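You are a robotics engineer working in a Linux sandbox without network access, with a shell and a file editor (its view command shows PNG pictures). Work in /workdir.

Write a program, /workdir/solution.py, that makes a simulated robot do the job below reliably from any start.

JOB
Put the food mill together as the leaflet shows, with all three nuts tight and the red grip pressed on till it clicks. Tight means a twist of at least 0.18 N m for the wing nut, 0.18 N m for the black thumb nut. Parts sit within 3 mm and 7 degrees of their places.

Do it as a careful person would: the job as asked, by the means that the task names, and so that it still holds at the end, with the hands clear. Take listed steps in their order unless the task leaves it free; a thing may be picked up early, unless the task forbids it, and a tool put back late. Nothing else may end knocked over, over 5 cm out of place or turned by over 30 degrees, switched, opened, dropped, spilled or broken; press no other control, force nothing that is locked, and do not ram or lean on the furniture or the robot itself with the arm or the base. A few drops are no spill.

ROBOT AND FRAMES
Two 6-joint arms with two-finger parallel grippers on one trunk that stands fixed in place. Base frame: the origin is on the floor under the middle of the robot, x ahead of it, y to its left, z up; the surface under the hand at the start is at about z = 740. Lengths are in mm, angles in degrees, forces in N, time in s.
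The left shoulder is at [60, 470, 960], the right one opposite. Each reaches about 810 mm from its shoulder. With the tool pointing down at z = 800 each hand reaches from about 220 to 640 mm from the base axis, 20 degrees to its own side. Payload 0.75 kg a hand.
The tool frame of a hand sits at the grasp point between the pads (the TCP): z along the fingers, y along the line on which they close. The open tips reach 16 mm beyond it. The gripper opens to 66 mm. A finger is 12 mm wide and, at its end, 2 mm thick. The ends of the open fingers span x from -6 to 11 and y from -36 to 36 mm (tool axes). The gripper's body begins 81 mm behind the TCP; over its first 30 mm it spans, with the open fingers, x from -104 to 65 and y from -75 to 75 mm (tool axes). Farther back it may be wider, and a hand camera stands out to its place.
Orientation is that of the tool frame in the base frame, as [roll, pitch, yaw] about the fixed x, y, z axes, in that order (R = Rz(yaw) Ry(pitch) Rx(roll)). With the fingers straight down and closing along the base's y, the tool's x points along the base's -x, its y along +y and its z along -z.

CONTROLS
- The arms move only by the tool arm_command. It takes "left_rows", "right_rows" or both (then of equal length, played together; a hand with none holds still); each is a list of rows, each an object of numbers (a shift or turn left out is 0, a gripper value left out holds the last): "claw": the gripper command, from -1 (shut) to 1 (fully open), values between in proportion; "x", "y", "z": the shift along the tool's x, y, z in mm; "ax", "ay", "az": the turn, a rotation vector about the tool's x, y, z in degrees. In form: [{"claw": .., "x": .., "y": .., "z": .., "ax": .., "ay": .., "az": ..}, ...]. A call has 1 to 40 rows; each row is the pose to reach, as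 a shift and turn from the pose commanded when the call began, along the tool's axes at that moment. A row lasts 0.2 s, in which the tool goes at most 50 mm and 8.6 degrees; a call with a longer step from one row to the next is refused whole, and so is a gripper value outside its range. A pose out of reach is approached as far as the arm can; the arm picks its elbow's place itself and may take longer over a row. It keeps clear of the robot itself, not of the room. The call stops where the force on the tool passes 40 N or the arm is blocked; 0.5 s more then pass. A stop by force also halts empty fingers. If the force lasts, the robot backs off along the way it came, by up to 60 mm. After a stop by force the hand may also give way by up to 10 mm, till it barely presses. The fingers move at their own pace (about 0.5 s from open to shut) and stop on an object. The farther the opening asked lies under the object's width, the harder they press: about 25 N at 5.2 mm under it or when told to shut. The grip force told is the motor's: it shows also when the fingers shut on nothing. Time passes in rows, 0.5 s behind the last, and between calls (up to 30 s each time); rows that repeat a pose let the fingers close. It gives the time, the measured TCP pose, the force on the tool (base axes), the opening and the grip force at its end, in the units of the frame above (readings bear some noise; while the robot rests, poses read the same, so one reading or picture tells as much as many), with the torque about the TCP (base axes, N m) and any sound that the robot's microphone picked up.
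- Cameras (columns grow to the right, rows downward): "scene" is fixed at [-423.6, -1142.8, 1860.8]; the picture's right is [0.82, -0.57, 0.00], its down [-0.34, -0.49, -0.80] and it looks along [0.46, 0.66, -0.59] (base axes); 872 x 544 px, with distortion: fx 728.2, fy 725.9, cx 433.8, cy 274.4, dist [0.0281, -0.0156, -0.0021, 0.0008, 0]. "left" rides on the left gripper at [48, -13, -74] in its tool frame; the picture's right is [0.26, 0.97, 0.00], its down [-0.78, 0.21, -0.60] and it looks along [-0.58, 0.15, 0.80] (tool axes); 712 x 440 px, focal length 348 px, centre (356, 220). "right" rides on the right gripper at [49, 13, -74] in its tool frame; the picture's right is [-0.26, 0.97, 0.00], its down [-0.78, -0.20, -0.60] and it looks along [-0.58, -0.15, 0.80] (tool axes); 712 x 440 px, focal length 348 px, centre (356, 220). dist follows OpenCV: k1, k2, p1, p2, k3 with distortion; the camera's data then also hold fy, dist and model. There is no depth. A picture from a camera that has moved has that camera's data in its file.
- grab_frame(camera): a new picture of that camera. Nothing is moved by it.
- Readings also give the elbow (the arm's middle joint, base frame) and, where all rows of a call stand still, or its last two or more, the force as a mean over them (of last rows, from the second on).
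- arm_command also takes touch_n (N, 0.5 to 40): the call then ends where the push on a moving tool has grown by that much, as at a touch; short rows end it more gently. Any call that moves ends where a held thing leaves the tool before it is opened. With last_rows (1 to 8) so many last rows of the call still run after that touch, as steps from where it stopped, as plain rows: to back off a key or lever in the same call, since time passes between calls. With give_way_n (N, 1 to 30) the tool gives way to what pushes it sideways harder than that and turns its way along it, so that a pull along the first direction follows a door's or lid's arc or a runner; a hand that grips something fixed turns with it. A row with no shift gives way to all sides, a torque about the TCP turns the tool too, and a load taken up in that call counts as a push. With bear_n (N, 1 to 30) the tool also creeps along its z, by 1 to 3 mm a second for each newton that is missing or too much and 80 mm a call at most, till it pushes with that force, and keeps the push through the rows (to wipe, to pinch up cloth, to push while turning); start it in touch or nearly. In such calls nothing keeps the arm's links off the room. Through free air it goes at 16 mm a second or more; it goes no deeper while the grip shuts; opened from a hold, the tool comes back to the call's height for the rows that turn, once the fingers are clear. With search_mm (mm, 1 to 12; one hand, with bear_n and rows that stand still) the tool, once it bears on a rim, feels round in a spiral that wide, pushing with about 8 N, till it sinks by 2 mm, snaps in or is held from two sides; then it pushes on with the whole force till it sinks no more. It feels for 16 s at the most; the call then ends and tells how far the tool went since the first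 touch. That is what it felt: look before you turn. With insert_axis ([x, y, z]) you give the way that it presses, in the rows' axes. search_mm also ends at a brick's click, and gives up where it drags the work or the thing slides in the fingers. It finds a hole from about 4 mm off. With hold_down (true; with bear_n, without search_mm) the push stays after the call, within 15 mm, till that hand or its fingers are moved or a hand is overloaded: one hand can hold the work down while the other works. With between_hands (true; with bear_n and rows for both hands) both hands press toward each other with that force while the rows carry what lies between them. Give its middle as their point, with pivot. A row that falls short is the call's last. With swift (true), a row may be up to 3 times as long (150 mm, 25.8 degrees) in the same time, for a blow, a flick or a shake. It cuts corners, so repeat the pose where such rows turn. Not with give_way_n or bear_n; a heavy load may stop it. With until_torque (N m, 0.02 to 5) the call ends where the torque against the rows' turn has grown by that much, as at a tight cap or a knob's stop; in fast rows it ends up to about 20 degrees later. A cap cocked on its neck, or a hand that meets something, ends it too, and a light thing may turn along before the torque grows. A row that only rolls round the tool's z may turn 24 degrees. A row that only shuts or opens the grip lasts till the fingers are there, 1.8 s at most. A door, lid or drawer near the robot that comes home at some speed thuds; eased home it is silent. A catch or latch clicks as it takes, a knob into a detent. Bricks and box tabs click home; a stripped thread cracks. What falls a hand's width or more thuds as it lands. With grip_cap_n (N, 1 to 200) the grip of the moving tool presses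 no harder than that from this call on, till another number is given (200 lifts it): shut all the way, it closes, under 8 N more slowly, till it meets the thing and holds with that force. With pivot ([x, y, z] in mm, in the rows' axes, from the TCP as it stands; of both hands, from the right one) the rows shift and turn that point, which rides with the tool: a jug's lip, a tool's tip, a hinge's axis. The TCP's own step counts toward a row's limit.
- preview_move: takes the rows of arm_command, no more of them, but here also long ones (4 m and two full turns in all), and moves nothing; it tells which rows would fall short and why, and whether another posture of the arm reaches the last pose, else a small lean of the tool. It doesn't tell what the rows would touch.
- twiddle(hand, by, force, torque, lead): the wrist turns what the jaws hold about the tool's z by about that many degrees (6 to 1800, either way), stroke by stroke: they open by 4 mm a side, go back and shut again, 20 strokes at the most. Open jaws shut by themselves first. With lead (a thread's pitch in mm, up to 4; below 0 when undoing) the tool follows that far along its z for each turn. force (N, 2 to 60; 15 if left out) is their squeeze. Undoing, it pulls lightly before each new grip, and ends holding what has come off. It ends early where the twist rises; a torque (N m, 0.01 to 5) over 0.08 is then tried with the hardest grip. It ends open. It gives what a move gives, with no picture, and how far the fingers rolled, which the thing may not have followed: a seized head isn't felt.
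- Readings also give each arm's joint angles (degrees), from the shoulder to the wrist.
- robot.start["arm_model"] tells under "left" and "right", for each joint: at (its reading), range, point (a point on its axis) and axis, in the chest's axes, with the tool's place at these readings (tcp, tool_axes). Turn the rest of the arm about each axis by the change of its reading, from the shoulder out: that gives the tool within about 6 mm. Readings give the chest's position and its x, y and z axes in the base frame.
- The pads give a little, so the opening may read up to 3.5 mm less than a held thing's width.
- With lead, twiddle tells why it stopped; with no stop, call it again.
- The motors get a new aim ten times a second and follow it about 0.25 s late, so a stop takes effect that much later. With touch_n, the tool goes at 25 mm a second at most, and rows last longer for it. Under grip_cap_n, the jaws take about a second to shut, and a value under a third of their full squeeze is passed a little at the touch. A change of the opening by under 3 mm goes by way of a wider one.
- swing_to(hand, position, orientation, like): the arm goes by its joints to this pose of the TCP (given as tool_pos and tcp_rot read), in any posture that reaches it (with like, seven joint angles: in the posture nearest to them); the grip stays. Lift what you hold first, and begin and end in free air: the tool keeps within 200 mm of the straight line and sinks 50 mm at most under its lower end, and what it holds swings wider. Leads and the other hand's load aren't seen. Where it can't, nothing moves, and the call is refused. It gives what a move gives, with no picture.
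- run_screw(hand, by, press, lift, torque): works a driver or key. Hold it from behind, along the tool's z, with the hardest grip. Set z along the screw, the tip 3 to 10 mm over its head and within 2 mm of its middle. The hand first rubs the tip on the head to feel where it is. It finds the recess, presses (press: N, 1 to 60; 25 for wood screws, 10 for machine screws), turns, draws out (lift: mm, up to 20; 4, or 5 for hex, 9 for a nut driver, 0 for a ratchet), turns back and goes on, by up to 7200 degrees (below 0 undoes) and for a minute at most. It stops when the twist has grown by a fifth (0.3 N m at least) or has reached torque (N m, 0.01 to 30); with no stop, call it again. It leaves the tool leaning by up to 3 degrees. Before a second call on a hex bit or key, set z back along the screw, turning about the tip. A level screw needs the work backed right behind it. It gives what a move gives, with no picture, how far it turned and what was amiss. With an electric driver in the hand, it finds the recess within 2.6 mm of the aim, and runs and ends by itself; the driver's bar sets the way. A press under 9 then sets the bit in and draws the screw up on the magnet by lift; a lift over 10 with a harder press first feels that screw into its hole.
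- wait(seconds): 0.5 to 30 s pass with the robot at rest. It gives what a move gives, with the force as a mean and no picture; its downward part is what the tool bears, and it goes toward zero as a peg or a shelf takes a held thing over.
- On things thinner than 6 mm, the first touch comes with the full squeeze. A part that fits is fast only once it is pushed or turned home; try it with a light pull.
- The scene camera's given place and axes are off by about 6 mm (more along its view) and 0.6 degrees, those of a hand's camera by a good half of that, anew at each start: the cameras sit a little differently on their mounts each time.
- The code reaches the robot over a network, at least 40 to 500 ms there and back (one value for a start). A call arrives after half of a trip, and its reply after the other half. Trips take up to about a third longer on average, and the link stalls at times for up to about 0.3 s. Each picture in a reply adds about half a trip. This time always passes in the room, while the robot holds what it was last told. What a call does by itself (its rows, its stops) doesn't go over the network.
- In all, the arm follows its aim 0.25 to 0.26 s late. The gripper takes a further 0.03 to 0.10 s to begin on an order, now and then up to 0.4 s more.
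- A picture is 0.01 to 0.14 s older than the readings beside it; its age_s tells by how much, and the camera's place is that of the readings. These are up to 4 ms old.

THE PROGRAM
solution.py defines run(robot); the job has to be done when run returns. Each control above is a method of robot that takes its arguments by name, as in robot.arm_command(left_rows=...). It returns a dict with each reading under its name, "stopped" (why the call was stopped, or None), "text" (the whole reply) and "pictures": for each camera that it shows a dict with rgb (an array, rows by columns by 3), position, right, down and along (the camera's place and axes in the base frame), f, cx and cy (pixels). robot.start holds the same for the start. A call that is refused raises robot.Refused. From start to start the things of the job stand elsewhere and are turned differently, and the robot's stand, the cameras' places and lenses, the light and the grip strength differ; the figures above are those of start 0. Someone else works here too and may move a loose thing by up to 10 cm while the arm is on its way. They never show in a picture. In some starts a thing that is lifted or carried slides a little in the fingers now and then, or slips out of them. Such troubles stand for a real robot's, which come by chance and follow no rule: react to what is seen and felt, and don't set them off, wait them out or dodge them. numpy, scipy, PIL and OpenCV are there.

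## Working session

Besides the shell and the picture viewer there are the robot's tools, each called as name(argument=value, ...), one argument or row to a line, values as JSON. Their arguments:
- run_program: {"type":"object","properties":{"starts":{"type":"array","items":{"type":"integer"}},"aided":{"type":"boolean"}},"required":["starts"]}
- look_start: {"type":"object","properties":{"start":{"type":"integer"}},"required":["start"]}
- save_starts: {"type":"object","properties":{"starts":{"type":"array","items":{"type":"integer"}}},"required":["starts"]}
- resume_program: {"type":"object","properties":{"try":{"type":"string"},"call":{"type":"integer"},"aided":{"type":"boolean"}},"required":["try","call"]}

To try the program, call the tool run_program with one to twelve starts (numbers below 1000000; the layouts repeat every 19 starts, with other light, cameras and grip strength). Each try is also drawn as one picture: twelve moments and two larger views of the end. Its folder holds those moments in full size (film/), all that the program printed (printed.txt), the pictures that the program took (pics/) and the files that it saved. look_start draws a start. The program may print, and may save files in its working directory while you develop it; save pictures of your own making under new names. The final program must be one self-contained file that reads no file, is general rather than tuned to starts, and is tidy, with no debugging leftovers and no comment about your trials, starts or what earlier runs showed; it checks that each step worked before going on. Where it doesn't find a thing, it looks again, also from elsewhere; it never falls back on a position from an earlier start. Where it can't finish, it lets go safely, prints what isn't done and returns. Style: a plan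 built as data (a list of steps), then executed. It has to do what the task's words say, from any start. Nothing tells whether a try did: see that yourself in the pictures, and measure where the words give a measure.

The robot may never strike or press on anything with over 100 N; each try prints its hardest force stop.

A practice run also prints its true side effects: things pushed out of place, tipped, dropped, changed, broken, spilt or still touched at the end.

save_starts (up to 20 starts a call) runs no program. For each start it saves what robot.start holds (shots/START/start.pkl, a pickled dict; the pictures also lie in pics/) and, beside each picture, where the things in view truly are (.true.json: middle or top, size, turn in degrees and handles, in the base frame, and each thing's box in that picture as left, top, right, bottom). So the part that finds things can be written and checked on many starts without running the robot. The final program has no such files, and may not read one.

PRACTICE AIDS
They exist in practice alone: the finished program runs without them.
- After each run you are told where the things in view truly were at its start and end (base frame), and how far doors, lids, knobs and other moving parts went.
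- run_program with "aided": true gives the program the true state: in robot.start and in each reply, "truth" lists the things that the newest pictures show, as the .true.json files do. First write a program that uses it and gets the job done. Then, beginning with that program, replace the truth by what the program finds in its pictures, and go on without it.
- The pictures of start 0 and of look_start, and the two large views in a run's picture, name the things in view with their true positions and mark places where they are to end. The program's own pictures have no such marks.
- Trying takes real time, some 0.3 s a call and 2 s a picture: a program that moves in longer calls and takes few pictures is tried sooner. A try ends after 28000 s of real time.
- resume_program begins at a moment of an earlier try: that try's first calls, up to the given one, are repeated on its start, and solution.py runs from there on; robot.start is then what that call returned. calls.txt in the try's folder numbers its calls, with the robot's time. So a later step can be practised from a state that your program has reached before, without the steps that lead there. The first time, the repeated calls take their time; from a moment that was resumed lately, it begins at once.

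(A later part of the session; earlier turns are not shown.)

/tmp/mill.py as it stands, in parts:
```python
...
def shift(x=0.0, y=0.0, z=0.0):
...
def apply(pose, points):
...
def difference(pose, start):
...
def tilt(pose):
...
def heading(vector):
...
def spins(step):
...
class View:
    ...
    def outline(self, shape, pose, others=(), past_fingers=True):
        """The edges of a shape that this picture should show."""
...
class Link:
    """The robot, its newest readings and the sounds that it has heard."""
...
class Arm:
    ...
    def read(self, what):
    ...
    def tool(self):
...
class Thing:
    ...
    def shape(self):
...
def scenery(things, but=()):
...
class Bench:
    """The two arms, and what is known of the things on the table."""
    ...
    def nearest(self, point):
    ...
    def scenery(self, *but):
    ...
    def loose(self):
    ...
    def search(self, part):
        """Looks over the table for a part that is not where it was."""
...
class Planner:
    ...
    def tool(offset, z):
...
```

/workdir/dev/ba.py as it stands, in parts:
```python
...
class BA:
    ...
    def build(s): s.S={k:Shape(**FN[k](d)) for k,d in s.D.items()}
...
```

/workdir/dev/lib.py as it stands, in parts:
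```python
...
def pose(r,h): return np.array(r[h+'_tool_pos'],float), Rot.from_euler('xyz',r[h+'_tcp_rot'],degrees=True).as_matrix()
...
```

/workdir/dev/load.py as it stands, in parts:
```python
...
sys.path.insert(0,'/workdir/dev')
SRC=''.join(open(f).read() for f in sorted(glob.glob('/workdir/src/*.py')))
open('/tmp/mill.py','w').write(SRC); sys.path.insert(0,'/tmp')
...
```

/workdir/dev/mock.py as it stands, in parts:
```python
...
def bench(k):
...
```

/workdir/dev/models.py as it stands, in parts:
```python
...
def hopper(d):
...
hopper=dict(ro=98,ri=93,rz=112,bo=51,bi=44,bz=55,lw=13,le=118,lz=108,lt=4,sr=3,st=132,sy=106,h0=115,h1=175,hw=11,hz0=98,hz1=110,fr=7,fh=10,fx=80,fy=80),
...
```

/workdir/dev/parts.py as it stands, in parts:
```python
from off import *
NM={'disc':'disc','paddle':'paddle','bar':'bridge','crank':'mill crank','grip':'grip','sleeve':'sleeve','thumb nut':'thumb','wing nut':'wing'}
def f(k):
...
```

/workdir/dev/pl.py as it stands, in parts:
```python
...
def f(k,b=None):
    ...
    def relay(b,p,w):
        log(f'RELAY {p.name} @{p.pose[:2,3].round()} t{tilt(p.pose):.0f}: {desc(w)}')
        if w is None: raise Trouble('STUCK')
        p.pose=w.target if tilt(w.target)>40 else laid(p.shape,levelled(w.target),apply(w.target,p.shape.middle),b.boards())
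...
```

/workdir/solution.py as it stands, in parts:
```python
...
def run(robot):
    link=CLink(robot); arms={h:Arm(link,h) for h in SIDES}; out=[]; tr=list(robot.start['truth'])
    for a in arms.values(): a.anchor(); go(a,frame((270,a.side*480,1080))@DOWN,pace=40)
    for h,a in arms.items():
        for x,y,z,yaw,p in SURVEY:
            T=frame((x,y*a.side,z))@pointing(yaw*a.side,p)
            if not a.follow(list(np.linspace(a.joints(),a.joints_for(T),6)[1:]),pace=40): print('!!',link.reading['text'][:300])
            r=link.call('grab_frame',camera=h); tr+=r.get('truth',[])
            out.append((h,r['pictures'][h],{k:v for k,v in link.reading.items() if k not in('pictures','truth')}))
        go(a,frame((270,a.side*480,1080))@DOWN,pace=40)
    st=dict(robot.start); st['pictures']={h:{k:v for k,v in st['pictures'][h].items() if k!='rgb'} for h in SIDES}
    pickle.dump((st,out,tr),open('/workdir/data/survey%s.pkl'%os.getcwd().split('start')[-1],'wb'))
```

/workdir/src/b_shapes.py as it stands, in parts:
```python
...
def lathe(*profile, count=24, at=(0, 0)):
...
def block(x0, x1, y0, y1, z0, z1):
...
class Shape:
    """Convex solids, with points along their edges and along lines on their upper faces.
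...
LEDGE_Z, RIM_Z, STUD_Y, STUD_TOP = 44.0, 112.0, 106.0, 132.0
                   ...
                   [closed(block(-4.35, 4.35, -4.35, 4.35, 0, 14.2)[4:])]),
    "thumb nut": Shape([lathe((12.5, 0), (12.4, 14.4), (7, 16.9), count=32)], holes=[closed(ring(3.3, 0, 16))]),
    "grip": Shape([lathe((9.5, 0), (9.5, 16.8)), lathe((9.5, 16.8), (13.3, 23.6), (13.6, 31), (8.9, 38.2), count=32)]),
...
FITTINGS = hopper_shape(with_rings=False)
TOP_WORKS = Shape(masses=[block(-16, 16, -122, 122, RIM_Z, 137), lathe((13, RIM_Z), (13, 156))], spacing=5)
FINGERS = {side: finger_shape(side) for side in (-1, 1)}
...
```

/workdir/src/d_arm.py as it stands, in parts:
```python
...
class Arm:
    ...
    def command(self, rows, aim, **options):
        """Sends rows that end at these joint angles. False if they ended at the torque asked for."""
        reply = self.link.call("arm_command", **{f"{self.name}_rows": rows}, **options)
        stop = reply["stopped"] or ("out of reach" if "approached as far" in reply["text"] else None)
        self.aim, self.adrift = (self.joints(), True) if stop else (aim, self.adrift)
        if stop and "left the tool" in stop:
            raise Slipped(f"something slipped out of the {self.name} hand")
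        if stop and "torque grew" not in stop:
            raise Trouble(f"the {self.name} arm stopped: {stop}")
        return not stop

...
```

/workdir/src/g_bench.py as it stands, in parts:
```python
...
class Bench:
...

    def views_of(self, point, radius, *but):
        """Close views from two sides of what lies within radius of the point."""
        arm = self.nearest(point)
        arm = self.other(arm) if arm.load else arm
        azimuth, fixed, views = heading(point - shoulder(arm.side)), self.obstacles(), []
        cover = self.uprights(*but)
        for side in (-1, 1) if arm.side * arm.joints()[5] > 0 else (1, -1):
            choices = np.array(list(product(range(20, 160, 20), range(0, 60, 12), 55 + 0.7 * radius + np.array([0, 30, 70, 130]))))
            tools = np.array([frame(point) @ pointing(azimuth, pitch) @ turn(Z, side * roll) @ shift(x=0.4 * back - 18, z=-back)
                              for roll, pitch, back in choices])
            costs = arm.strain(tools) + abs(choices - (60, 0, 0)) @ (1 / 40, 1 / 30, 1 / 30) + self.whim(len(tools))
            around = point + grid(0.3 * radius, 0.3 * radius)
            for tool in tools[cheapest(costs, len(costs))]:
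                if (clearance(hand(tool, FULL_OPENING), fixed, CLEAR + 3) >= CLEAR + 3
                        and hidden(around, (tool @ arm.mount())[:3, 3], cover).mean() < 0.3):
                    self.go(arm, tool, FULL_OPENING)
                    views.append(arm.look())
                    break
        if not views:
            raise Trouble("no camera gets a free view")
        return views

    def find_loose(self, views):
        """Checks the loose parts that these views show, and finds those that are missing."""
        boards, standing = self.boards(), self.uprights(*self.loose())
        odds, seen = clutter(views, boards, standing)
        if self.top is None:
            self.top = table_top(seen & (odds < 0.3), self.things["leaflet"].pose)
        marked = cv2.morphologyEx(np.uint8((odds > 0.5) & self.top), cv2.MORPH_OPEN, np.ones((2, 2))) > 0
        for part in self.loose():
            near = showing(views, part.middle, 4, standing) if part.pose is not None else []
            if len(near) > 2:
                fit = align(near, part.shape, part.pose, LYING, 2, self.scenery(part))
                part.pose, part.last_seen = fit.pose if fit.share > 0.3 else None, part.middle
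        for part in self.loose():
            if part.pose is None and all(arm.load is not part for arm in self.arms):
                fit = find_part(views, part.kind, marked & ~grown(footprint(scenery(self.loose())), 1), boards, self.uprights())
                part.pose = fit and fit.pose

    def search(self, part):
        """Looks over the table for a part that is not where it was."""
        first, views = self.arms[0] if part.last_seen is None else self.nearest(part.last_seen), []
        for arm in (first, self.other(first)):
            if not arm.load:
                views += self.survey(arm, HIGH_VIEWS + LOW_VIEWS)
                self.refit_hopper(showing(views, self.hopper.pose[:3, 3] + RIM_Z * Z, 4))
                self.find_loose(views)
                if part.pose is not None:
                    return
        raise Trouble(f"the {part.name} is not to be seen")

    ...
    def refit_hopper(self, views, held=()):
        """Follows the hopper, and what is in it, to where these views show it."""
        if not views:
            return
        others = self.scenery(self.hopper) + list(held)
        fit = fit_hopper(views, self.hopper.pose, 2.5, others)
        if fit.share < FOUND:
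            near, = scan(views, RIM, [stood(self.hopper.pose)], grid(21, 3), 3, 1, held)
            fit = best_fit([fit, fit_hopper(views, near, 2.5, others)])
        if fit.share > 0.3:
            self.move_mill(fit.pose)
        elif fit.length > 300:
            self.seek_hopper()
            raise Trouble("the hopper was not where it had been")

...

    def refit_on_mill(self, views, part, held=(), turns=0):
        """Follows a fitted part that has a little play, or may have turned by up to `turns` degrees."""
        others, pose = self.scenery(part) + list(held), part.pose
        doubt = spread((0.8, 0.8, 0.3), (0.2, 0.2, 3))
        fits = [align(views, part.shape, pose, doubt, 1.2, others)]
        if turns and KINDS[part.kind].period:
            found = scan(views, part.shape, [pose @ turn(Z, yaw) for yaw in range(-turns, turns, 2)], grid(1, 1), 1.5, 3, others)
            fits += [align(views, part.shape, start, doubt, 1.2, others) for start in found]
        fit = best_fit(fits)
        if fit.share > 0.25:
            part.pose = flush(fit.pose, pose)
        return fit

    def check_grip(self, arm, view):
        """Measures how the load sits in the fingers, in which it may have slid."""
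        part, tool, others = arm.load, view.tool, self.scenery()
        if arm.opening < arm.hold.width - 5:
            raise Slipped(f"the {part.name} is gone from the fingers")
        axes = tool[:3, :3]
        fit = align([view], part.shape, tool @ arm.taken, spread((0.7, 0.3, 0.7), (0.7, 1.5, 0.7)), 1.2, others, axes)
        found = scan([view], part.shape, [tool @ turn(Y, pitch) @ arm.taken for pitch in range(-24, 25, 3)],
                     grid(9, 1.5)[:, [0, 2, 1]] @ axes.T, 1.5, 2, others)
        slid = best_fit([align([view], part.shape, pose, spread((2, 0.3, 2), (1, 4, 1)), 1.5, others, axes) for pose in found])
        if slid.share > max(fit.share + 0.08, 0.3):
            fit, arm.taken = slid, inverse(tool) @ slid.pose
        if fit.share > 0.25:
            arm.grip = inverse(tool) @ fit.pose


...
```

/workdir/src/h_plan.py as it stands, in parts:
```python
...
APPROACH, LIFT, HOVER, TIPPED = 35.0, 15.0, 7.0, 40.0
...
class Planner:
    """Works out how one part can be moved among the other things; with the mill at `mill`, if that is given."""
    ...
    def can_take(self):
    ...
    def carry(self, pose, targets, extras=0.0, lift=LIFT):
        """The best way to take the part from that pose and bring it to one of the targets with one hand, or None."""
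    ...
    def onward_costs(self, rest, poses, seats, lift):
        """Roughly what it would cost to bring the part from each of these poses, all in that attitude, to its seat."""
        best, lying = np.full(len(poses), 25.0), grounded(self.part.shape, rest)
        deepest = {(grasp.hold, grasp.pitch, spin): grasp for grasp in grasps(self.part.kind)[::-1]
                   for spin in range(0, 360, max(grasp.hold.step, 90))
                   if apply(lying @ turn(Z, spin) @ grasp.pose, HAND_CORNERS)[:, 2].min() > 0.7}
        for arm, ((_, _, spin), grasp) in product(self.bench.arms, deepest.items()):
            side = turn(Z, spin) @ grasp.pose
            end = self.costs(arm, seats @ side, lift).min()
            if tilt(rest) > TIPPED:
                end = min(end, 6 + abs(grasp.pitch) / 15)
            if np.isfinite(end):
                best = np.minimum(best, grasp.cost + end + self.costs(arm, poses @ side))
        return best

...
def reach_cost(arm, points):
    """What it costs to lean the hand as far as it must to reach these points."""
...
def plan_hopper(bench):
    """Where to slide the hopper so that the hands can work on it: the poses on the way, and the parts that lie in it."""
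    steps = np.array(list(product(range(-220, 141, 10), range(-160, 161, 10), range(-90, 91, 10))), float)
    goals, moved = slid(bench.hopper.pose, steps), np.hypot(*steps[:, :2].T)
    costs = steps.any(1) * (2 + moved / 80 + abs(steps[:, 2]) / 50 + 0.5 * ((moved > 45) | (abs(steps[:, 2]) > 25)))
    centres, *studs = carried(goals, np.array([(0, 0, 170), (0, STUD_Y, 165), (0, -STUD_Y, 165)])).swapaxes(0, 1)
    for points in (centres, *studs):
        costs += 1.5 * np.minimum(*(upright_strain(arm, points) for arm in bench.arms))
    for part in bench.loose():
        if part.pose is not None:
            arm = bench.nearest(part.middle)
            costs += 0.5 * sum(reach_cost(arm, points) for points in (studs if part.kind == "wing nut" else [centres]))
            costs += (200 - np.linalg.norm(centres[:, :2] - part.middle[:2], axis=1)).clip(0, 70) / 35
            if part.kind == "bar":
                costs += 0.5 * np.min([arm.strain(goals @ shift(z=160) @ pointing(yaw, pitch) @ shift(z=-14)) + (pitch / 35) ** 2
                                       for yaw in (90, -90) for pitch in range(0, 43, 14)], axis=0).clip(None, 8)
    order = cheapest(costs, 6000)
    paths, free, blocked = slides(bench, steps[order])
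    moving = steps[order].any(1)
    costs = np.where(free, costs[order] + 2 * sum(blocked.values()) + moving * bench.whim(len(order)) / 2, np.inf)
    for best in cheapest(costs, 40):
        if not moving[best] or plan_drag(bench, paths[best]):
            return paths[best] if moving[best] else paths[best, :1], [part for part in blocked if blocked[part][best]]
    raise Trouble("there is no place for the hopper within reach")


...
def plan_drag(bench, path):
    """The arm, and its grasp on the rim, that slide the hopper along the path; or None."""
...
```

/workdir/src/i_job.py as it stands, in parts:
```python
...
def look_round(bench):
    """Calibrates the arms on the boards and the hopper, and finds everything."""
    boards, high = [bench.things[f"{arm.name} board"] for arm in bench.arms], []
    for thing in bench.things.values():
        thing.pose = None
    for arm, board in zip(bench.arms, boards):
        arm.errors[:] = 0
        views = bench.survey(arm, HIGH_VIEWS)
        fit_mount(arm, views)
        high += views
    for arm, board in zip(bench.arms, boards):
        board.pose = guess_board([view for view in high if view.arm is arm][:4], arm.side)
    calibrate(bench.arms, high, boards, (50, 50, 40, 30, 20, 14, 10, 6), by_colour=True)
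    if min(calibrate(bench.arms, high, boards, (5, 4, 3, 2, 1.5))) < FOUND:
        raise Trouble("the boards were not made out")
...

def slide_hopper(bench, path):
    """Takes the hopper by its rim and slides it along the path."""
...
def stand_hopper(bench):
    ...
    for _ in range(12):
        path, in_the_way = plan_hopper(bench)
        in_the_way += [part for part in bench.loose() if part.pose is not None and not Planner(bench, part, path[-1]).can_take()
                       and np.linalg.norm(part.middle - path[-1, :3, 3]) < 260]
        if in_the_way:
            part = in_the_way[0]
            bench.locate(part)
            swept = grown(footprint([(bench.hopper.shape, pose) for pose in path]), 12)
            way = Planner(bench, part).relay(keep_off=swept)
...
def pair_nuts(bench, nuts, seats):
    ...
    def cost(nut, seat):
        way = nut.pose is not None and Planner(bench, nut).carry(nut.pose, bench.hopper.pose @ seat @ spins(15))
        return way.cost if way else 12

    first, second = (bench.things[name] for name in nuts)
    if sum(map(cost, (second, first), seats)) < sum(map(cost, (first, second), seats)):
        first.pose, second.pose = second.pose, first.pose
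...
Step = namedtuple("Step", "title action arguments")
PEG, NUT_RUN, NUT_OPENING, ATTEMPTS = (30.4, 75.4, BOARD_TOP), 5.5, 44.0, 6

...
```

```bash
cd /workdir && python - <<'EOF'
p='src/h_plan.py'; s=open(p).read()
s=s.replace('''            if tilt(rest) > TIPPED:
                end = min(end, 6 + abs(grasp.pitch) / 15)''','''            if tilt(rest) > TIPPED:
                end = min(end, 9 if abs(grasp.pitch) < KINDS[self.part.kind].tips_up + 50 else 9 + abs(grasp.pitch) / 15)''')
s=s.replace("for yaw in (90, -90) for pitch in range(0, 43, 14)], axis=0).clip(None, 8)","for yaw in (90, -90) for pitch in range(0, 29, 7)], axis=0).clip(None, 12)")
s=s.replace('''        if not moving[best] or plan_drag(bench, paths[best]):
            return paths[best] if moving[best] else paths[best, :1], [part for part in blocked if blocked[part][best]]
''','''        for path in (paths[best], paths[best, :9], paths[best, :6]) if moving[best] else [paths[best, :1]]:
            if len(path) == 1 or plan_drag(bench, path):
                return path, paths[best, -1], [part for part in blocked if blocked[part][best]]
''')
s=s.replace('"""Where to slide the hopper so that the hands can work on it: the poses on the way, and the parts that lie in it."""',
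 '"""Where the hands can work on the hopper: the first stretch of the way there, the place, and the parts in the way."""')
s=s.replace("TOP_WORKS","WHOLE_MILL")
open(p,'w').write(s)
p='src/b_shapes.py'; s=open(p).read()
s=s.replace("TOP_WORKS = Shape(masses=[block(-16, 16, -122, 122, RIM_Z, 137), lathe((13, RIM_Z), (13, 156))], spacing=5)",
"WHOLE_MILL = Shape(masses=[lathe((102, 0), (102, RIM_Z + 2)), block(-18, 18, -124, 124, RIM_Z, 139), lathe((13, RIM_Z), (13, 156))],\n                   spacing=5)")
open(p,'w').write(s)
p='src/i_job.py'; s=open(p).read()
s=s.replace('''        path, in_the_way = plan_hopper(bench)
        in_the_way += [part for part in bench.loose() if part.pose is not None and not Planner(bench, part, path[-1]).can_take()
                       and np.linalg.norm(part.middle - path[-1, :3, 3]) < 260]
''','''        path, goal, in_the_way = plan_hopper(bench)
        in_the_way += [part for part in bench.loose() if part.pose is not None and np.linalg.norm(part.middle - goal[:3, 3]) < 260
                       and not Planner(bench, part, goal).can_take()]
''').replace("for pose in path]), 12)","for pose in [*path, goal]]), 12)")
s=s.replace('''        way = nut.pose is not None and Planner(bench, nut).carry(nut.pose, bench.hopper.pose @ seat @ spins(15))
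        return way.cost if way else 12
''','''        seat = bench.hopper.pose @ seat
        way = Planner(bench, nut).carry(nut.pose, seat @ spins(15))
        return way.cost if way else 9 + (1 + tilt(nut.pose) / 30) * reach_cost(bench.nearest(nut.middle), seat[None, :3, 3])[0]
''').replace('''    if sum(map(cost, (second, first), seats))''','''    for nut in (first, second):
        if nut.pose is None:
            bench.search(nut)
    if sum(map(cost, (second, first), seats))''')
open(p,'w').write(s)
EOF
cd dev; export OMP_NUM_THREADS=1 OPENBLAS_NUM_THREADS=1; time python pl.py > /tmp/pl.txt; grep -E "==|RELAY|SLIDE|FAIL|turn [a-z]* [1-9]|c[5-9]\.|c1[0-9]\.|Error" /tmp/pl.txt | cut -c1-170
```

```text
== 1
  2.1 SLIDE [443.  16.] 4 -> [403.  36.] 4
== 2
  1.9 SLIDE [438.  35.] 178 -> [358.  55.] 178
  9.9 RELAY second wing nut @[430. -95.] t125: r c14.4 h10 tilt15->19 o47/47 to[ 457. -175.] t121
 10.1 second wing nut @[ 457. -175.] t121: r c5.2 h10 tilt30->91 o47/47 to[354. -51.] t0
== 3
  0.7 SLIDE [437. 101.] -0 -> [417.  61.] -0
== 4
  0.8 RELAY crank @[516. -25.] t11: r c3.3 h7 tilt24->35 o36/36 to[ 642. -321.] t0
  1.5 SLIDE [560. 125.] -179 -> [410.  55.] -179
== 5
  1.2 RELAY crank @[288.   8.] t1: l c3.1 h12 tilt14->14 o36/36 to[508. 271.] t0
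  2.1 SLIDE [433.  45.] -0 -> [393.  35.] -0
  6.1 second wing nut @[ 659. -197.] t2: r c5.1 h10 tilt43->42 o47/47 to[394. 141.] t0
== 7
  1.3 RELAY crank @[401. -72.] t1: r c1.0 h7 tilt1->0 o36/36 to[ 521. -167.] t0
  2.0 SLIDE [472. 107.] 1 -> [402.  47.] 1
  6.3 second wing nut @[ 636. -201.] t1: r c5.1 h7 tilt42->42 o30/30 to[400. 153.] t0
== 6
  1.0 SLIDE [444.   8.] -175 -> [384.  28.] -175
 13.5 second wing nut @[ 297. -154.] t126: r c7.5 h10 tilt14->112 o47/47 to[393. -78.] t0
== 8
  1.1 SLIDE [440.  -3.] -0 -> [380.  27.] -0
== 9
  0.7 SLIDE [479.  90.] 2 -> [409.  50.] 2
== 10
  7.2 RELAY sleeve @[344.  -7.] t1: r c0.8 h31 tilt8->7 o38/38 to[ 425. -225.] t0
  8.1 SLIDE [475.   5.] -2 -> [405.  35.] -2
== 11
  1.1 SLIDE [515. 132.] -90 -> [405.  92.] -40
  3.1 bar @[ 399. -257.] t3: r c5.0 h4 tilt28->28 o38/38 to[405.  92.] t0
  9.9 RELAY second wing nut @[296. -33.] t0: r c5.3 h10 tilt21->21 o47/47 to[275. -75.] t0
== 13
  0.9 SLIDE [425.  14.] -5 -> [385.  34.] 5
== 12
  1.4 SLIDE [401. 156.] -2 -> [371. 216.] -2
  1.9 RELAY crank @[441.  -1.] t27: l c3.2 h12 tilt21->7 o36/36 to[446. 392.] t0
  2.7 SLIDE [371. 216.] -2 -> [361.  96.] -2
  6.6 second wing nut @[486. -65.] t1: r c6.8 h7 tilt50->49 o30/30 to[365. 202.] t0
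== 17
  1.2 SLIDE [445.  51.] 0 -> [365.  61.] 0
  9.2 RELAY first wing nut @[511. -85.] t125: r c14.6 h10 tilt15->19 o47/47 to[ 482. -200.] t121
  9.4 first wing nut @[ 482. -200.] t121: r c5.6 h10 tilt30->91 o47/47 to[365. -45.] t0
== 14
  1.0 SLIDE [408.  93.] 0 -> [368.  83.] 0
 13.6 first wing nut @[555. -67.] t47: r c8.1 h7 tilt37->84 o30/30 to[369. -23.] t0
 14.0 second wing nut @[ 372. -218.] t2: r c5.7 h7 tilt47->49 o30/30 to[368. 189.] t0
== 18
  1.8 RELAY crank @[331.  20.] t1: r c1.1 h7 tilt7->7 o36/36 to[ 504. -183.] t0
  4.3 RELAY grip @[322.  97.] t1: l c0.8 h27 tilt1->0 o43/43 to[425. 325.] t0
  5.2 SLIDE [565.  49.] 179 -> [355.  49.] 179
real	1m15.923s
user	2m19.767s
sys	0m1.171s
```

```bash
cd /workdir && cat > dev/trace.py <<'EOF'


# ======== development trace (not part of the final program)
import os, pickle, time, functools, traceback
np.set_printoptions(precision=1, suppress=True, linewidth=200)
_log, _S = open("trace.txt", "w", buffering=1), dict(n=0, depth=0, pend=[], hold=0, bench=None, fits=[], truth=[], t=0, pic=0)
os.makedirs("ov", exist_ok=True)
def say(*a): print(f"[{_S['n']:4d} {_S['t']:4.0f}s]", *a, file=_log)
def _d(a, b): d = difference(a, b); return np.r_[d[:3], np.degrees(d[3:])]
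def _flush():
    b = _S["bench"]
    for n, v, held in _S["pend"]:
        items = b.scenery() + ([(v.arm.load.shape, v.tool @ v.arm.grip)] if v.arm.load else [])
        im = cv2.resize(v.rgb, None, fx=2, fy=2, interpolation=cv2.INTER_CUBIC)
        for i, (sh, p) in enumerate(items):
            for x, y in (v.outline(sh, p, items[:i] + items[i + 1:]).pixels * 2 + .5).clip(-50, 5000): cv2.circle(im, (int(x * 4), int(y * 4)), 3, (0, 255, 0), -1, cv2.LINE_AA, 2)
        cv2.imwrite(f"ov/{n:04d}.jpg", im[:, :, ::-1], [1, 85])
    _S["pend"] = []
_call = Link.call
def _mycall(self, control, **kw):
    if not _S["hold"] and _S["pend"]: _flush()
    _S["n"] += 1
    r = _call(self, control, **kw)
    _S["t"] = r.get("time", _S["t"])
    if r.get("stopped") and "torque grew" not in r["stopped"]: say("STOP", r["stopped"][:150])
    for l in r.get("text", "").splitlines():
        if l.startswith("heard"): say(l)
    for h in SIDES:
        if f"{h}_force" in r and np.linalg.norm(r[f"{h}_force"]) > 22: say("force", h, r[f"{h}_force"])
    if r.get("truth"): _S["truth"] = r["truth"]
    return r
Link.call = _mycall
_look = Arm.look
def _mylook(self):
    v = _look(self); b = _S["bench"]
    if b.top is not None: _S["pend"].append((_S["n"], v, None))
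    pickle.dump(dict(arm=self.name, joints=v.joints, opening=v.opening, tool=v.tool, camera=v.camera, focal=v.focal, centre=v.centre, rgb=cv2.imencode(".png", v.rgb)[1], truth=_S["truth"],
                     things={n: t.pose for n, t in b.things.items()}, load=self.load and (self.load.name, self.grip, self.taken), errors=self.errors), open(f"ov/{_S['n']:04d}.pkl", "wb"))
    return v
Arm.look = _mylook
_align = align
def align(*a, **k):
    f = _align(*a, **k); _S["fits"].append(f); return f
def _shares(): return " ".join(f"{f.share:.2f}" for f in _S["fits"][-7:]) + (f" len{_S['fits'][-1].length:.0f}" if _S["fits"] else "")
def _wrap(owner, name, before=None, after=None, hold=False):
    fn = getattr(owner, name) if owner else globals()[name]
    @functools.wraps(fn)
    def w(*a, **k):
        s = before(*a, **k) if before else None
        if after: _S["fits"] = []
        _S["hold"] += hold
        try: r = fn(*a, **k)
        finally: _S["hold"] -= hold
        if after: after(s, r, *a, **k)
        return r
    setattr(owner, name, w) if owner else globals().__setitem__(name, w)
def _way(w): return f"{w.arm.name} cost {w.cost:.1f} hold {w.hold.height} tilt {tilt(w.start @ w.grasp @ DOWN):.0f}->{tilt(w.target @ w.grasp @ DOWN):.0f} open {w.opening:.0f}/{w.release:.0f} to {w.target[:3, 3]} t{tilt(w.target):.0f}"
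_NM = {'disc': 'disc', 'paddle': 'paddle', 'bar': 'bridge', 'crank': 'mill crank', 'grip': 'grip', 'sleeve': 'sleeve', 'thumb nut': 'thumb', 'wing nut': 'wing'}
def _true(p):
    T = [t for t in _S["truth"] if _NM[p.kind] in t["name"]]
    if not T or p.pose is None: return ""
    P = apply(p.pose, p.shape.corners); c = (P.min(0) + P.max(0)) / 2; t = min(T, key=lambda t: np.linalg.norm(t["centre"] - c))
    return f"| true-off {c - t['centre']} tilt {t['tilt']} z {t['foot_top_z']}"
_wrap(Bench, "views_of", hold=True); _wrap(Bench, "survey", hold=True)
_wrap(Bench, "locate", lambda b, p: p.pose, lambda s, r, b, p: say("locate", p.name, p.pose[:3, 3], f"t{tilt(p.pose):.0f}", s is not None and _d(p.pose, s), _shares(), _true(p)))
_wrap(Bench, "search", lambda b, p: say("SEARCH", p.name))
_wrap(Bench, "seek_hopper", lambda b: say("SEEK hopper"))
_wrap(Bench, "check_grip", lambda b, a, v: a.grip, lambda s, r, b, a, v: say(" grip", f"o{a.opening:.1f}", _d(a.grip @ shift(z=a.hold.height), s @ shift(z=a.hold.height)), _shares()))
_wrap(Bench, "refit_hopper", lambda b, *a: b.hopper.pose, lambda s, r, b, *a: say(" hopper", _d(b.hopper.pose, s), _shares()))
_wrap(Bench, "refit_on_mill", lambda b, v, p, *a, **k: p.pose, lambda s, r, b, v, p, *a, **k: say(" on mill", p.name, _d(p.pose, s), _shares()))
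_wrap(None, "take", lambda b, p, w: say("take", p.name, _way(w)))
_wrap(None, "slide_hopper", lambda b, P: say("slide", P[0, :2, 3], round(heading(P[0, :3, 0])), P[-1, :2, 3], round(heading(P[-1, :3, 0]))))
_wrap(None, "lower", None, lambda s, r, a, *x: say(f" lower -> {r:.1f}", "F", a.read("force")))
_wrap(None, "let_go", lambda a, o: say(" let go", a.load.name, (a.tool() @ a.grip)[:3, 3], f"t{tilt(a.tool() @ a.grip):.0f}"))
_wrap(None, "inspect", None, lambda s, r, b, p, *a: say(" inspect", p.name, r is not None and _d(r, np.eye(4)), _shares(), _true(p)))
_wrap(None, "recover", lambda b, t: say("TROUBLE", repr(t), "".join(f" <{f.name}:{f.lineno}" for f in traceback.extract_tb(t.__traceback__)[::-1][:6])))
_wrap(Arm, "roll", None, lambda s, r, a, d, *x, **k: d > 0 and say(f"  roll {d:.0f} {r} z {a.tool()[2, 3] - TABLE_Z:.1f} o {a.opening:.1f} T {a.read('wrist_torque')[2]:.2f} F {a.read('force')}"))
_wrap(Arm, "settle", None, lambda s, r, a, p, t, *x, **k: say(" settle", apply(a.tool(), p) - t))
_wrap(None, "calibrate", None, lambda s, r, *a, **k: say("calibrate", np.round(r, 2).tolist()))
_wrap(Bench, "find_loose", None, lambda s, r, b, v: say("found", [(p.name, None if p.pose is None else (p.pose[:2, 3].round().tolist(), round(tilt(p.pose)))) for p in b.loose()]))
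_carry_out = carry_out
def carry_out(bench, step):
    k = [s.title for s in PLAN].index(step.title)
    say(f"==== {k} {step.title} (cpu {time.process_time():.0f})")
    pickle.dump(dict(n=_S["n"], top=bench.top, things={n: (t.pose, t.fitted) for n, t in bench.things.items()}, arms=[(a.errors, a.aim, a.adrift, a.given_mount) for a in bench.arms]), open(f"state{k}.pkl", "wb"))
    return _carry_out(bench, step)
RESUME = None
LAST = 99
def run(robot):
    first = 0
    if RESUME:
        st = pickle.load(open(f"/workdir/runs/{RESUME[0]}/state{RESUME[1]}.pkl", "rb")); first = RESUME[1]; _S["n"] = st["n"]
        robot.start["pictures"] = {h: dict(position=[0, 0, 0], right=X, down=Y, along=Z) for h in SIDES}
    bench = _S["bench"] = Bench(robot)
    if RESUME:
        bench.top = st["top"]
        for n, (p, f) in st["things"].items(): bench.things[n].pose, bench.things[n].fitted = p, f
        for a, s in zip(bench.arms, st["arms"]): a.errors, a.aim, a.adrift, a.given_mount = s
    try:
        for step in PLAN[first:LAST]:
            if not carry_out(bench, step):
                carry_out(bench, PLAN[-1]); print("NOT DONE:", step.title); return
        print("DONE", _S["n"], "calls", round(_S["t"]), "s, cpu", round(time.process_time()))
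    except Exception:
        say(traceback.format_exc()); print(traceback.format_exc()[-600:])
    finally:
        _flush()
EOF
cat > dev/build.py <<'EOF'
# build.py [final] | [last=N] [resume=RUN:STEP] [attempts=N]
import glob,sys,pickle
A=dict((a.split('=')+[''])[:2] for a in sys.argv[1:])
s=''.join(open(f).read() for f in sorted(glob.glob('/workdir/src/*.py')))
if 'final' not in A:
    t=open('/workdir/dev/trace.py').read()
    if 'last' in A: t=t.replace('LAST = 99','LAST = '+A['last'])
    if 'attempts' in A: t+='ATTEMPTS = '+A['attempts']+'\n'
    if 'resume' in A:
        r,k=A['resume'].split(':'); t=t.replace('RESUME = None',f'RESUME = ({r!r}, {k})')
        print('call',pickle.load(open(f'/workdir/runs/{r}/state{k}.pkl','rb'))['n'])
    s+=t
compile(s,'solution.py','exec'); open('/workdir/solution.py','w').write(s)
EOF
python dev/build.py attempts=2; python -m pyflakes solution.py 2>/dev/null | head
```

```text
(no output)
```

run_program(
  starts=[0,9],
  aided=true,
)

```text
start 0: the program ran to its end; ended at 258 s after 127 calls; force stops 0; side effects: none; picture: runs/027_start0/film.png
truly, at the start (base frame, mm): food mill hopper middle [420.0, 100.0, 806.0], turned -93.0 degrees; sieve disc middle [290.0, 323.0, 758.0], turned 27.0 degrees; mill paddle middle [465.0, 413.0, 800.0], turned 11.0 degrees; spacer sleeve middle [352.0, 427.0, 770.0], turned 28.0 degrees; bridge bar middle [334.0, -300.0, 751.0], turned -55.0 degrees; mill crank middle [332.0, -114.0, 761.0], turned 148.0 degrees; wing nut middle [564.0, -270.0, 749.0], turned 145.0 degrees; wing nut middle [265.0, -67.0, 757.0], turned 90.0 degrees; black thumb nut middle [452.0, -165.0, 757.0], turned 29.0 degrees; red crank grip middle [537.0, -69.0, 768.0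], turned 115.0 degrees; blue drying board middle [398.0, -163.0, 744.0], turned -89.0 degrees; blue drying board middle [406.0, 370.0, 753.0], turned -90.0 degrees; mill leaflet middle [732.0, 44.0, 873.0], turned -91.0 degrees
truly, at the end (base frame, mm): food mill hopper middle [420.0, 100.0, 806.0], turned -93.0 degrees; sieve disc middle [316.0, 322.0, 758.0], turned -90.0 degrees; mill paddle middle [465.0, 413.0, 800.0], turned 11.0 degrees; spacer sleeve middle [352.0, 427.0, 770.0], turned 28.0 degrees; bridge bar middle [334.0, -300.0, 751.0], turned -55.0 degrees; mill crank middle [332.0, -114.0, 761.0], turned 148.0 degrees; wing nut middle [564.0, -270.0, 749.0], turned 145.0 degrees; wing nut middle [265.0, -67.0, 757.0], turned 90.0 degrees; black thumb nut middle [452.0, -165.0, 757.0], turned 29.0 degrees; red crank grip middle [537.0, -69.0, 768.0], turned 115.0 degrees; blue drying board middle [406.0, 370.0, 753.0], turned -90.0 degrees
lay the disc in the hopper: the hopper was not where it had been
lay the disc in the hopper: the hopper was not where it had been
NOT DONE: lay the disc in the hopper

start 9: the program ran to its end; ended at 1013 s after 569 calls; force stops 1, the hardest at 40 N; side effects: none; picture: runs/027_start9/film.png
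truly, at the start (base frame, mm): food mill hopper middle [516.0, 95.0, 806.0], turned -87.0 degrees; sieve disc middle [411.0, 327.0, 758.0], turned 32.0 degrees; mill paddle middle [608.0, 418.0, 800.0], turned 113.0 degrees; spacer sleeve middle [470.0, 434.0, 770.0], turned -174.0 degrees; bridge bar middle [579.0, -299.0, 751.0], turned -119.0 degrees; mill crank middle [694.0, -146.0, 758.0], turned 12.0 degrees; wing nut middle [619.0, -129.0, 757.0], turned 123.0 degrees; wing nut middle [558.0, -84.0, 757.0], turned -97.0 degrees; black thumb nut middle [322.0, -146.0, 748.0], turned 49.0 degrees; red crank grip middle [476.0, -352.0, 759.0], turned -131.0 degrees; blue drying board middle [514.0, -158.0, 744.0], turned -92.0 degrees; blue drying board middle [531.0, 360.0, 753.0], turned -84.0 degrees
truly, at the end (base frame, mm): food mill hopper middle [456.0, 48.0, 806.0], turned -100.0 degrees; sieve disc middle [418.0, 56.0, 794.0], turned -13.0 degrees; mill paddle middle [418.0, 57.0, 838.0], turned 17.0 degrees; bridge bar middle [418.0, 56.0, 856.0], turned -100.0 degrees; mill crank middle [695.0, -148.0, 758.0], turned 14.0 degrees; wing nut middle [399.0, -49.0, 868.0], turned 155.0 degrees; wing nut middle [436.0, 159.0, 868.0], turned -48.0 degrees; red crank grip middle [476.0, -352.0, 759.0], turned -131.0 degrees; blue drying board middle [531.0, 360.0, 753.0], turned -84.0 degrees
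lay the disc in the hopper: something slipped out of the left hand
set the paddle on the disc: something slipped out of the left hand
start the first wing nut: the first wing nut caught 6 mm short of its seat
start the second wing nut: a pose is out of the right arm's reach
while getting clear: the right arm stopped: stopped in row 6 (right hand): the force on the tool passed its limit at 40 N (the readings are from after the stop); the commanded pose is now the measured one
while getting clear: something slipped out of the right hand
start the second wing nut: the second wing nut is not to be seen
NOT DONE: start the second wing nut
```

```bash
cd /workdir/runs; cut -c1-230 027_start0/trace.txt; echo; grep -v " roll " 027_start9/trace.txt | cut -c1-200 | head -70
```

```text
[   0    0s] ==== 0 find the parts (cpu 1)
[  39   61s] calibrate [0.18, 0.07]
[  39   61s] calibrate [0.73, 0.73]
[  59  109s] calibrate [0.89, 0.83, 0.74]
[  59  109s]  hopper [-0.   0.1  0.2 -0.  -0.   0. ] 0.74 0.74 len10322
[  59  109s] calibrate [0.91, 0.82, 0.76]
[  59  109s] found [('disc', ([298.0, 325.0], 1)), ('paddle', ([473.0, 415.0], 0)), ('bar', ([340.0, -298.0], 5)), ('crank', ([367.0, -129.0], 1)), ('grip', ([544.0, -68.0], 1)), ('sleeve', ([360.0, 430.0], 0)), ('thumb nut', ([45
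[  59  109s] ==== 1 stand the hopper within reach (cpu 26)
[  59  109s] ==== 2 lay the disc in the hopper (cpu 28)
[  63  135s] locate disc [297.4 327.2 750.4] t2 [-0.5  1.7  1.7 -1.8  1.7 -1.9] 0.71 0.71 0.45 0.13 0.71 0.59 len2133 | true-off [7.4 4.2 1.2] tilt 0 z [749.0, 768.0]
[  63  135s] take disc left cost 0.2 hold 11 tilt 2->0 open 30/30 to [388.3 104.2 784.3] t0
[  66  141s]  settle [-0.6  0.9 -0.4]
[  69  145s]  grip o12.7 [-0.   0.1  0.5 -0.7  0.1 -0.1] 0.79 0.78 0.78 len681
[  72  150s]  grip o12.7 [ 0.  -0.   0.1  0.2 -0.1 -0. ] 0.77 0.77 0.76 len684
[  72  150s]  hopper [-0.6 -0.1  0.8 -0.2  0.1 -0.2] 0.89 0.81 len1139
[  75  154s]  grip o12.7 [ 0.2 -0.1 -0.  -0.1 -0.3 -0. ] 0.77 0.79 0.79 len687
[  75  154s] SEEK hopper
[  82  172s] TROUBLE Trouble('the hopper was not where it had been')  <refit_hopper:1336 <w:2126 <insert:1780 <put_on:1904 <carry_out:2053
[  87  183s]  grip o12.6 [-0.1 -0.   0.2  0.5 -0.1  0.3] 0.79 0.79 0.79 len674
[  88  186s]  let go disc [324.9 325.1 749. ] t0
[  95  196s] locate disc [325.7 324.7 750. ] t1 [ 0.6 -0.3  1.1  1.4  0.  -0.4] 0.56 0.56 0.56 0.62 len2036 | true-off [7.7 2.6 1.1] tilt 0 z [749.0, 768.0]
[  95  196s] take disc left cost 0.4 hold 11 tilt 7->7 open 30/30 to [387.8 103.6 784.7] t0
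[  98  202s]  settle [-0.   0.8  0. ]
[ 101  206s]  grip o12.6 [ 0.1 -0.1  0.2  0.5 -0.4 -0. ] 0.75 0.75 0.76 len670
[ 104  211s]  grip o12.6 [ 0.1  0.1  2.9 -0.4  0.4  0.4] 0.29 0.73 0.70 len678
[ 104  211s]  hopper [-0.1  1.   0.5 -0.1  0.   0. ] 0.87 0.79 len1236
[ 107  214s]  grip o12.6 [ 0.1 -0.1 -0.1 -0.1 -0.1  0.2] 0.74 0.74 0.75 len677
[ 107  214s] SEEK hopper
[ 116  236s] TROUBLE Trouble('the hopper was not where it had been')  <refit_hopper:1336 <w:2126 <insert:1780 <put_on:1904 <carry_out:2053
[ 121  247s]  grip o12.6 [ 0.2  0.1  0.1  0.2 -0.4 -0.1] 0.81 0.81 0.80 len681
[ 122  249s]  let go disc [322.9 325.2 748.8] t0
[ 125  254s] ==== 15 take the hands away (cpu 36)

[   0    0s] ==== 0 find the parts (cpu 1)
[  39   53s] calibrate [0.31, 0.27]
[  39   53s] calibrate [0.73, 0.71]
[  59   98s] calibrate [0.82, 0.83, 0.76]
[  59   98s]  hopper [-0.1  0.1  0.3  0.   0.  -0. ] 0.75 0.75 len8890
[  59   98s] calibrate [0.82, 0.81, 0.77]
[  59   98s] found [('disc', ([415.0, 324.0], 0)), ('paddle', ([613.0, 414.0], 0)), ('bar', ([578.0, -304.0], 3)), ('crank', ([660.0, -159.0], 8)), ('grip', ([474.0, -357.0], 0)), ('sleeve', ([474.0, 
[  59   98s] ==== 1 stand the hopper within reach (cpu 25)
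[  59   98s] slide [478.6  89.4] 2 [408.6  49.4] 2
[  62  119s]  hopper [-0.2  0.6  0.2  0.1 -0.1  0.5] 0.76 0.76 len1914
[  72  140s]  hopper [-3.7  7.   0.6 -0.1  0.1  5.1] 0.22 0.26 0.68 0.80 len4714
[  72  140s] slide [414.6  65.9] 9 [404.6  45.9] -1
[  76  151s]  hopper [-0.8  0.2  0.6  0.2 -0.1 -0.3] 0.69 0.39 len1790
[  88  176s]  hopper [-2.4 11.1  0.7 -0.2  0.   5.8] 0.13 0.16 0.67 0.79 len4634
[  88  176s] ==== 2 lay the disc in the hopper (cpu 31)
[  92  184s] locate disc [415.1 324.4 749.6] t1 [0.4 0.1 0.4 0.1 1.  0.4] 0.72 0.72 0.68 0.27 0.72 0.73 len1984 | true-off [ 4.2 -2.6  0.8] tilt 0 z [749.0, 768.0]
[  92  184s] take disc left cost 0.2 hold 11 tilt 1->0 open 30/30 to [402.9  58.7 784.7] t0
[  95  190s]  settle [0.5 0.2 0.1]
[  98  194s]  grip o12.5 [ 0.1 -0.1  0.  -0.   0.2  0. ] 0.84 0.84 0.82 len631
[ 100  197s] STOP stopped in row 1 (left hand): the held thing left the tool; the commanded pose is now the measured one
[ 100  197s] TROUBLE Slipped('something slipped out of the left hand')  <command:757 <play:766 <follow:792 <travel:1230 <go:1243 <insert:1776
[ 100  197s] SEARCH disc
[ 126  237s]  hopper [-0.3 -0.1 -0.1  0.3  0.1  0.3] 0.80 0.80 len7707
[ 126  237s] found [('disc', ([415.0, 324.0], 0)), ('paddle', ([613.0, 414.0], 0)), ('bar', ([577.0, -300.0], 3)), ('crank', ([661.0, -159.0], 8)), ('grip', ([475.0, -357.0], 3)), ('sleeve', ([474.0, 
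[ 130  246s] locate disc [415.7 324.6 749.6] t1 False 0.84 0.72 0.72 0.53 0.17 0.72 0.72 len1999 | true-off [ 3.7 -2.4  0.8] tilt 0 z [749.0, 768.0]
[ 130  246s] take disc left cost 0.3 hold 11 tilt 1->0 open 30/30 to [402.7  58.3 784.6] t0
[ 133  252s]  settle [-0.1 -0.1  0.4]
[ 136  255s]  grip o13.1 [ 0.2 -0.1  0.4 -0.1  0.1  0. ] 0.84 0.84 0.82 len663
[ 140  262s]  grip o13.1 [ 0.1  0.   0.1  0.2 -0.2  0. ] 0.83 0.82 0.82 len655
[ 140  262s]  hopper [-0.   0.2 -0.7 -0.1 -0.   0.2] 0.92 0.90 len977
[ 143  265s]  grip o13.1 [-0.  -0.  -0.  -0.1  0.2 -0. ] 0.80 0.81 0.82 len655
[ 143  265s]  hopper [-0.   0.8  0.1  0.1 -0.1 -5.6] 0.16 0.38 0.02 0.23 len90
[ 150  271s]  settle [-0.   0.8  0.6]
[ 152  274s]  lower -> -0.4 F [-5.2  7.1  6.7]
[ 152  274s]  let go disc [402.4  59.4 783.6] t0
[ 159  286s]  hopper [-0.  -0.8 -0.  -0.2 -0.1  5.7] 0.48 0.57 len4653
[ 159  286s]  inspect disc [ -0.2   0.6   0.1   1.1   1.2 -35.9] 0.58 0.58 len1907 | true-off [ 2.5 -3.8 -0.8] tilt 0 z [784.0, 803.0]
[ 159  286s] ==== 3 set the paddle on the disc (cpu 39)
[ 163  295s] locate paddle [612.4 414.2 748.5] t0 [-0.7  0.4  0.4  0.  -0.1  0.3] 0.76 0.76 0.16 0.76 0.76 len2016 | true-off [ 4.4 -5.3 -1.1] tilt 0 z [749.0, 851.0]
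[ 163  295s] take paddle left cost 0.2 hold 62 tilt 0->0 open 28/28 to [402.2  59.2 787.2] t0
[ 167  302s]  settle [ 0.1  0.6 -0.2]
[ 170  306s]  grip o10.9 [-0.5 -0.   0.4  0.2  0.4 -0.3] 0.76 0.77 0.69 len732
[ 172  309s] STOP stopped in row 1 (left hand): the held thing left the tool; the commanded pose is now the measured one
[ 172  309s] TROUBLE Slipped('something slipped out of the left hand')  <command:757 <play:766 <follow:792 <travel:1230 <go:1243 <insert:1776
[ 172  309s] SEARCH paddle
[ 198  350s]  hopper [ 0.  -0.2  0.5  0.1  0.2 -0.4] 0.80 0.80 len6457
[ 198  350s] found [('paddle', ([612.0, 417.0], 0)), ('bar', ([577.0, -302.0], 3)), ('crank', ([660.0, -158.0], 8)), ('grip', ([475.0, -356.0], 3)), ('sleeve', ([474.0, 430.0], 0)), ('thumb nut', ([32
[ 202  362s] locate paddle [611.8 417.4 748.6] t0 False 0.76 0.73 0.73 0.29 0.20 0.73 0.73 len1996 | true-off [ 3.8 -6.3 -1. ] tilt 0 z [749.0, 851.0]
[ 202  362s] take paddle left cost 0.2 hold 62 tilt 0->0 open 28/28 to [402.4  58.9 787.7] t0
[ 206  368s]  settle [-0.1 -0.5  0.7]
[ 209  372s]  grip o11.1 [-0.6 -0.2  0.6 -0.6  0.5  0.5] 0.81 0.81 0.79 len810
[ 212  378s]  grip o11.1 [-0.1  0.1 -0.   0.1  0.1 -0.2] 0.76 0.77 0.77 len810
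[ 212  378s]  hopper [-0.2  0.4  0.  -0.  -0.   0.1] 0.87 0.87 len966
[ 212  378s]  on mill disc [ 0.  0.  0. -0.  0. -0.] 0.00 len0
[ 215  381s]  grip o11.1 [ 0.4  0.  -0.2  0.  -0.4 -0.1] 0.77 0.78 0.75 len811
[ 215  381s]  hopper [ 0.3 -0.1 -0.5 -0.  -0.   0. ] 0.90 0.90 len990
[ 215  381s]  on mill disc [-0.3  0.1  0.  -0.  -0.  -0.2] 0.49 len62
[ 218  384s]  settle [ 0.1 -0.2 -1.3]
[ 221  388s]  lower -> -1.2 F [ 3.5 -3.5  7.6]
[ 221  388s]  let go paddle [403.2  58.7 786. ] t0
[ 228  399s]  hopper [-0.3  0.2  0.1 -0.1  0.  -0.3] 0.71 0.70 len4147
[ 228  399s]  inspect paddle [-1.   0.5 -0.1  0.2 -0.2 58.9] 0.40 0.68 0.67 len2027 | true-off [ 0.5 -4.1 -1.6] tilt 0 z [787.0, 889.0]
[ 228  399s]  on mill paddle [-0.1 -0.   0.   0.   0.   0.8] 0.68 0.68 0.68 0.68 len2022
[ 228  399s] ==== 4 slip the sleeve on the shaft (cpu 51)
[ 232  407s] locate sleeve [474.4 430.5 749.8] t0 [-0.1  0.3  0.5 -0.1 -0.1  2. ] 0.83 0.83 0.25 0.83 0.83 len808 | true-off [ 4.4 -2.6  0.8] tilt 0 z [749.0, 791.0]
[ 232  407s] take sleeve left cost 0.2 hold 31 tilt 0->0 open 38/38 to [401.2  60.6 809.7] t0
[ 235  414s]  settle [-0.2  0.9 -0.4]
[ 238  417s]  grip o20.9 [ 0.1 -0.2  0.7 -0.2 -0.1 -0. ] 0.76 0.73 0.71 len458
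[ 241  422s]  grip o20.9 [-0.1  0.   0.1 -0.1 -0.1  0. ] 0.75 0.74 0.72 len454
[ 241  422s]  hopper [ 0.2 -0.1  0.   0.2  0.   0.3] 0.87 0.79 len1069
```

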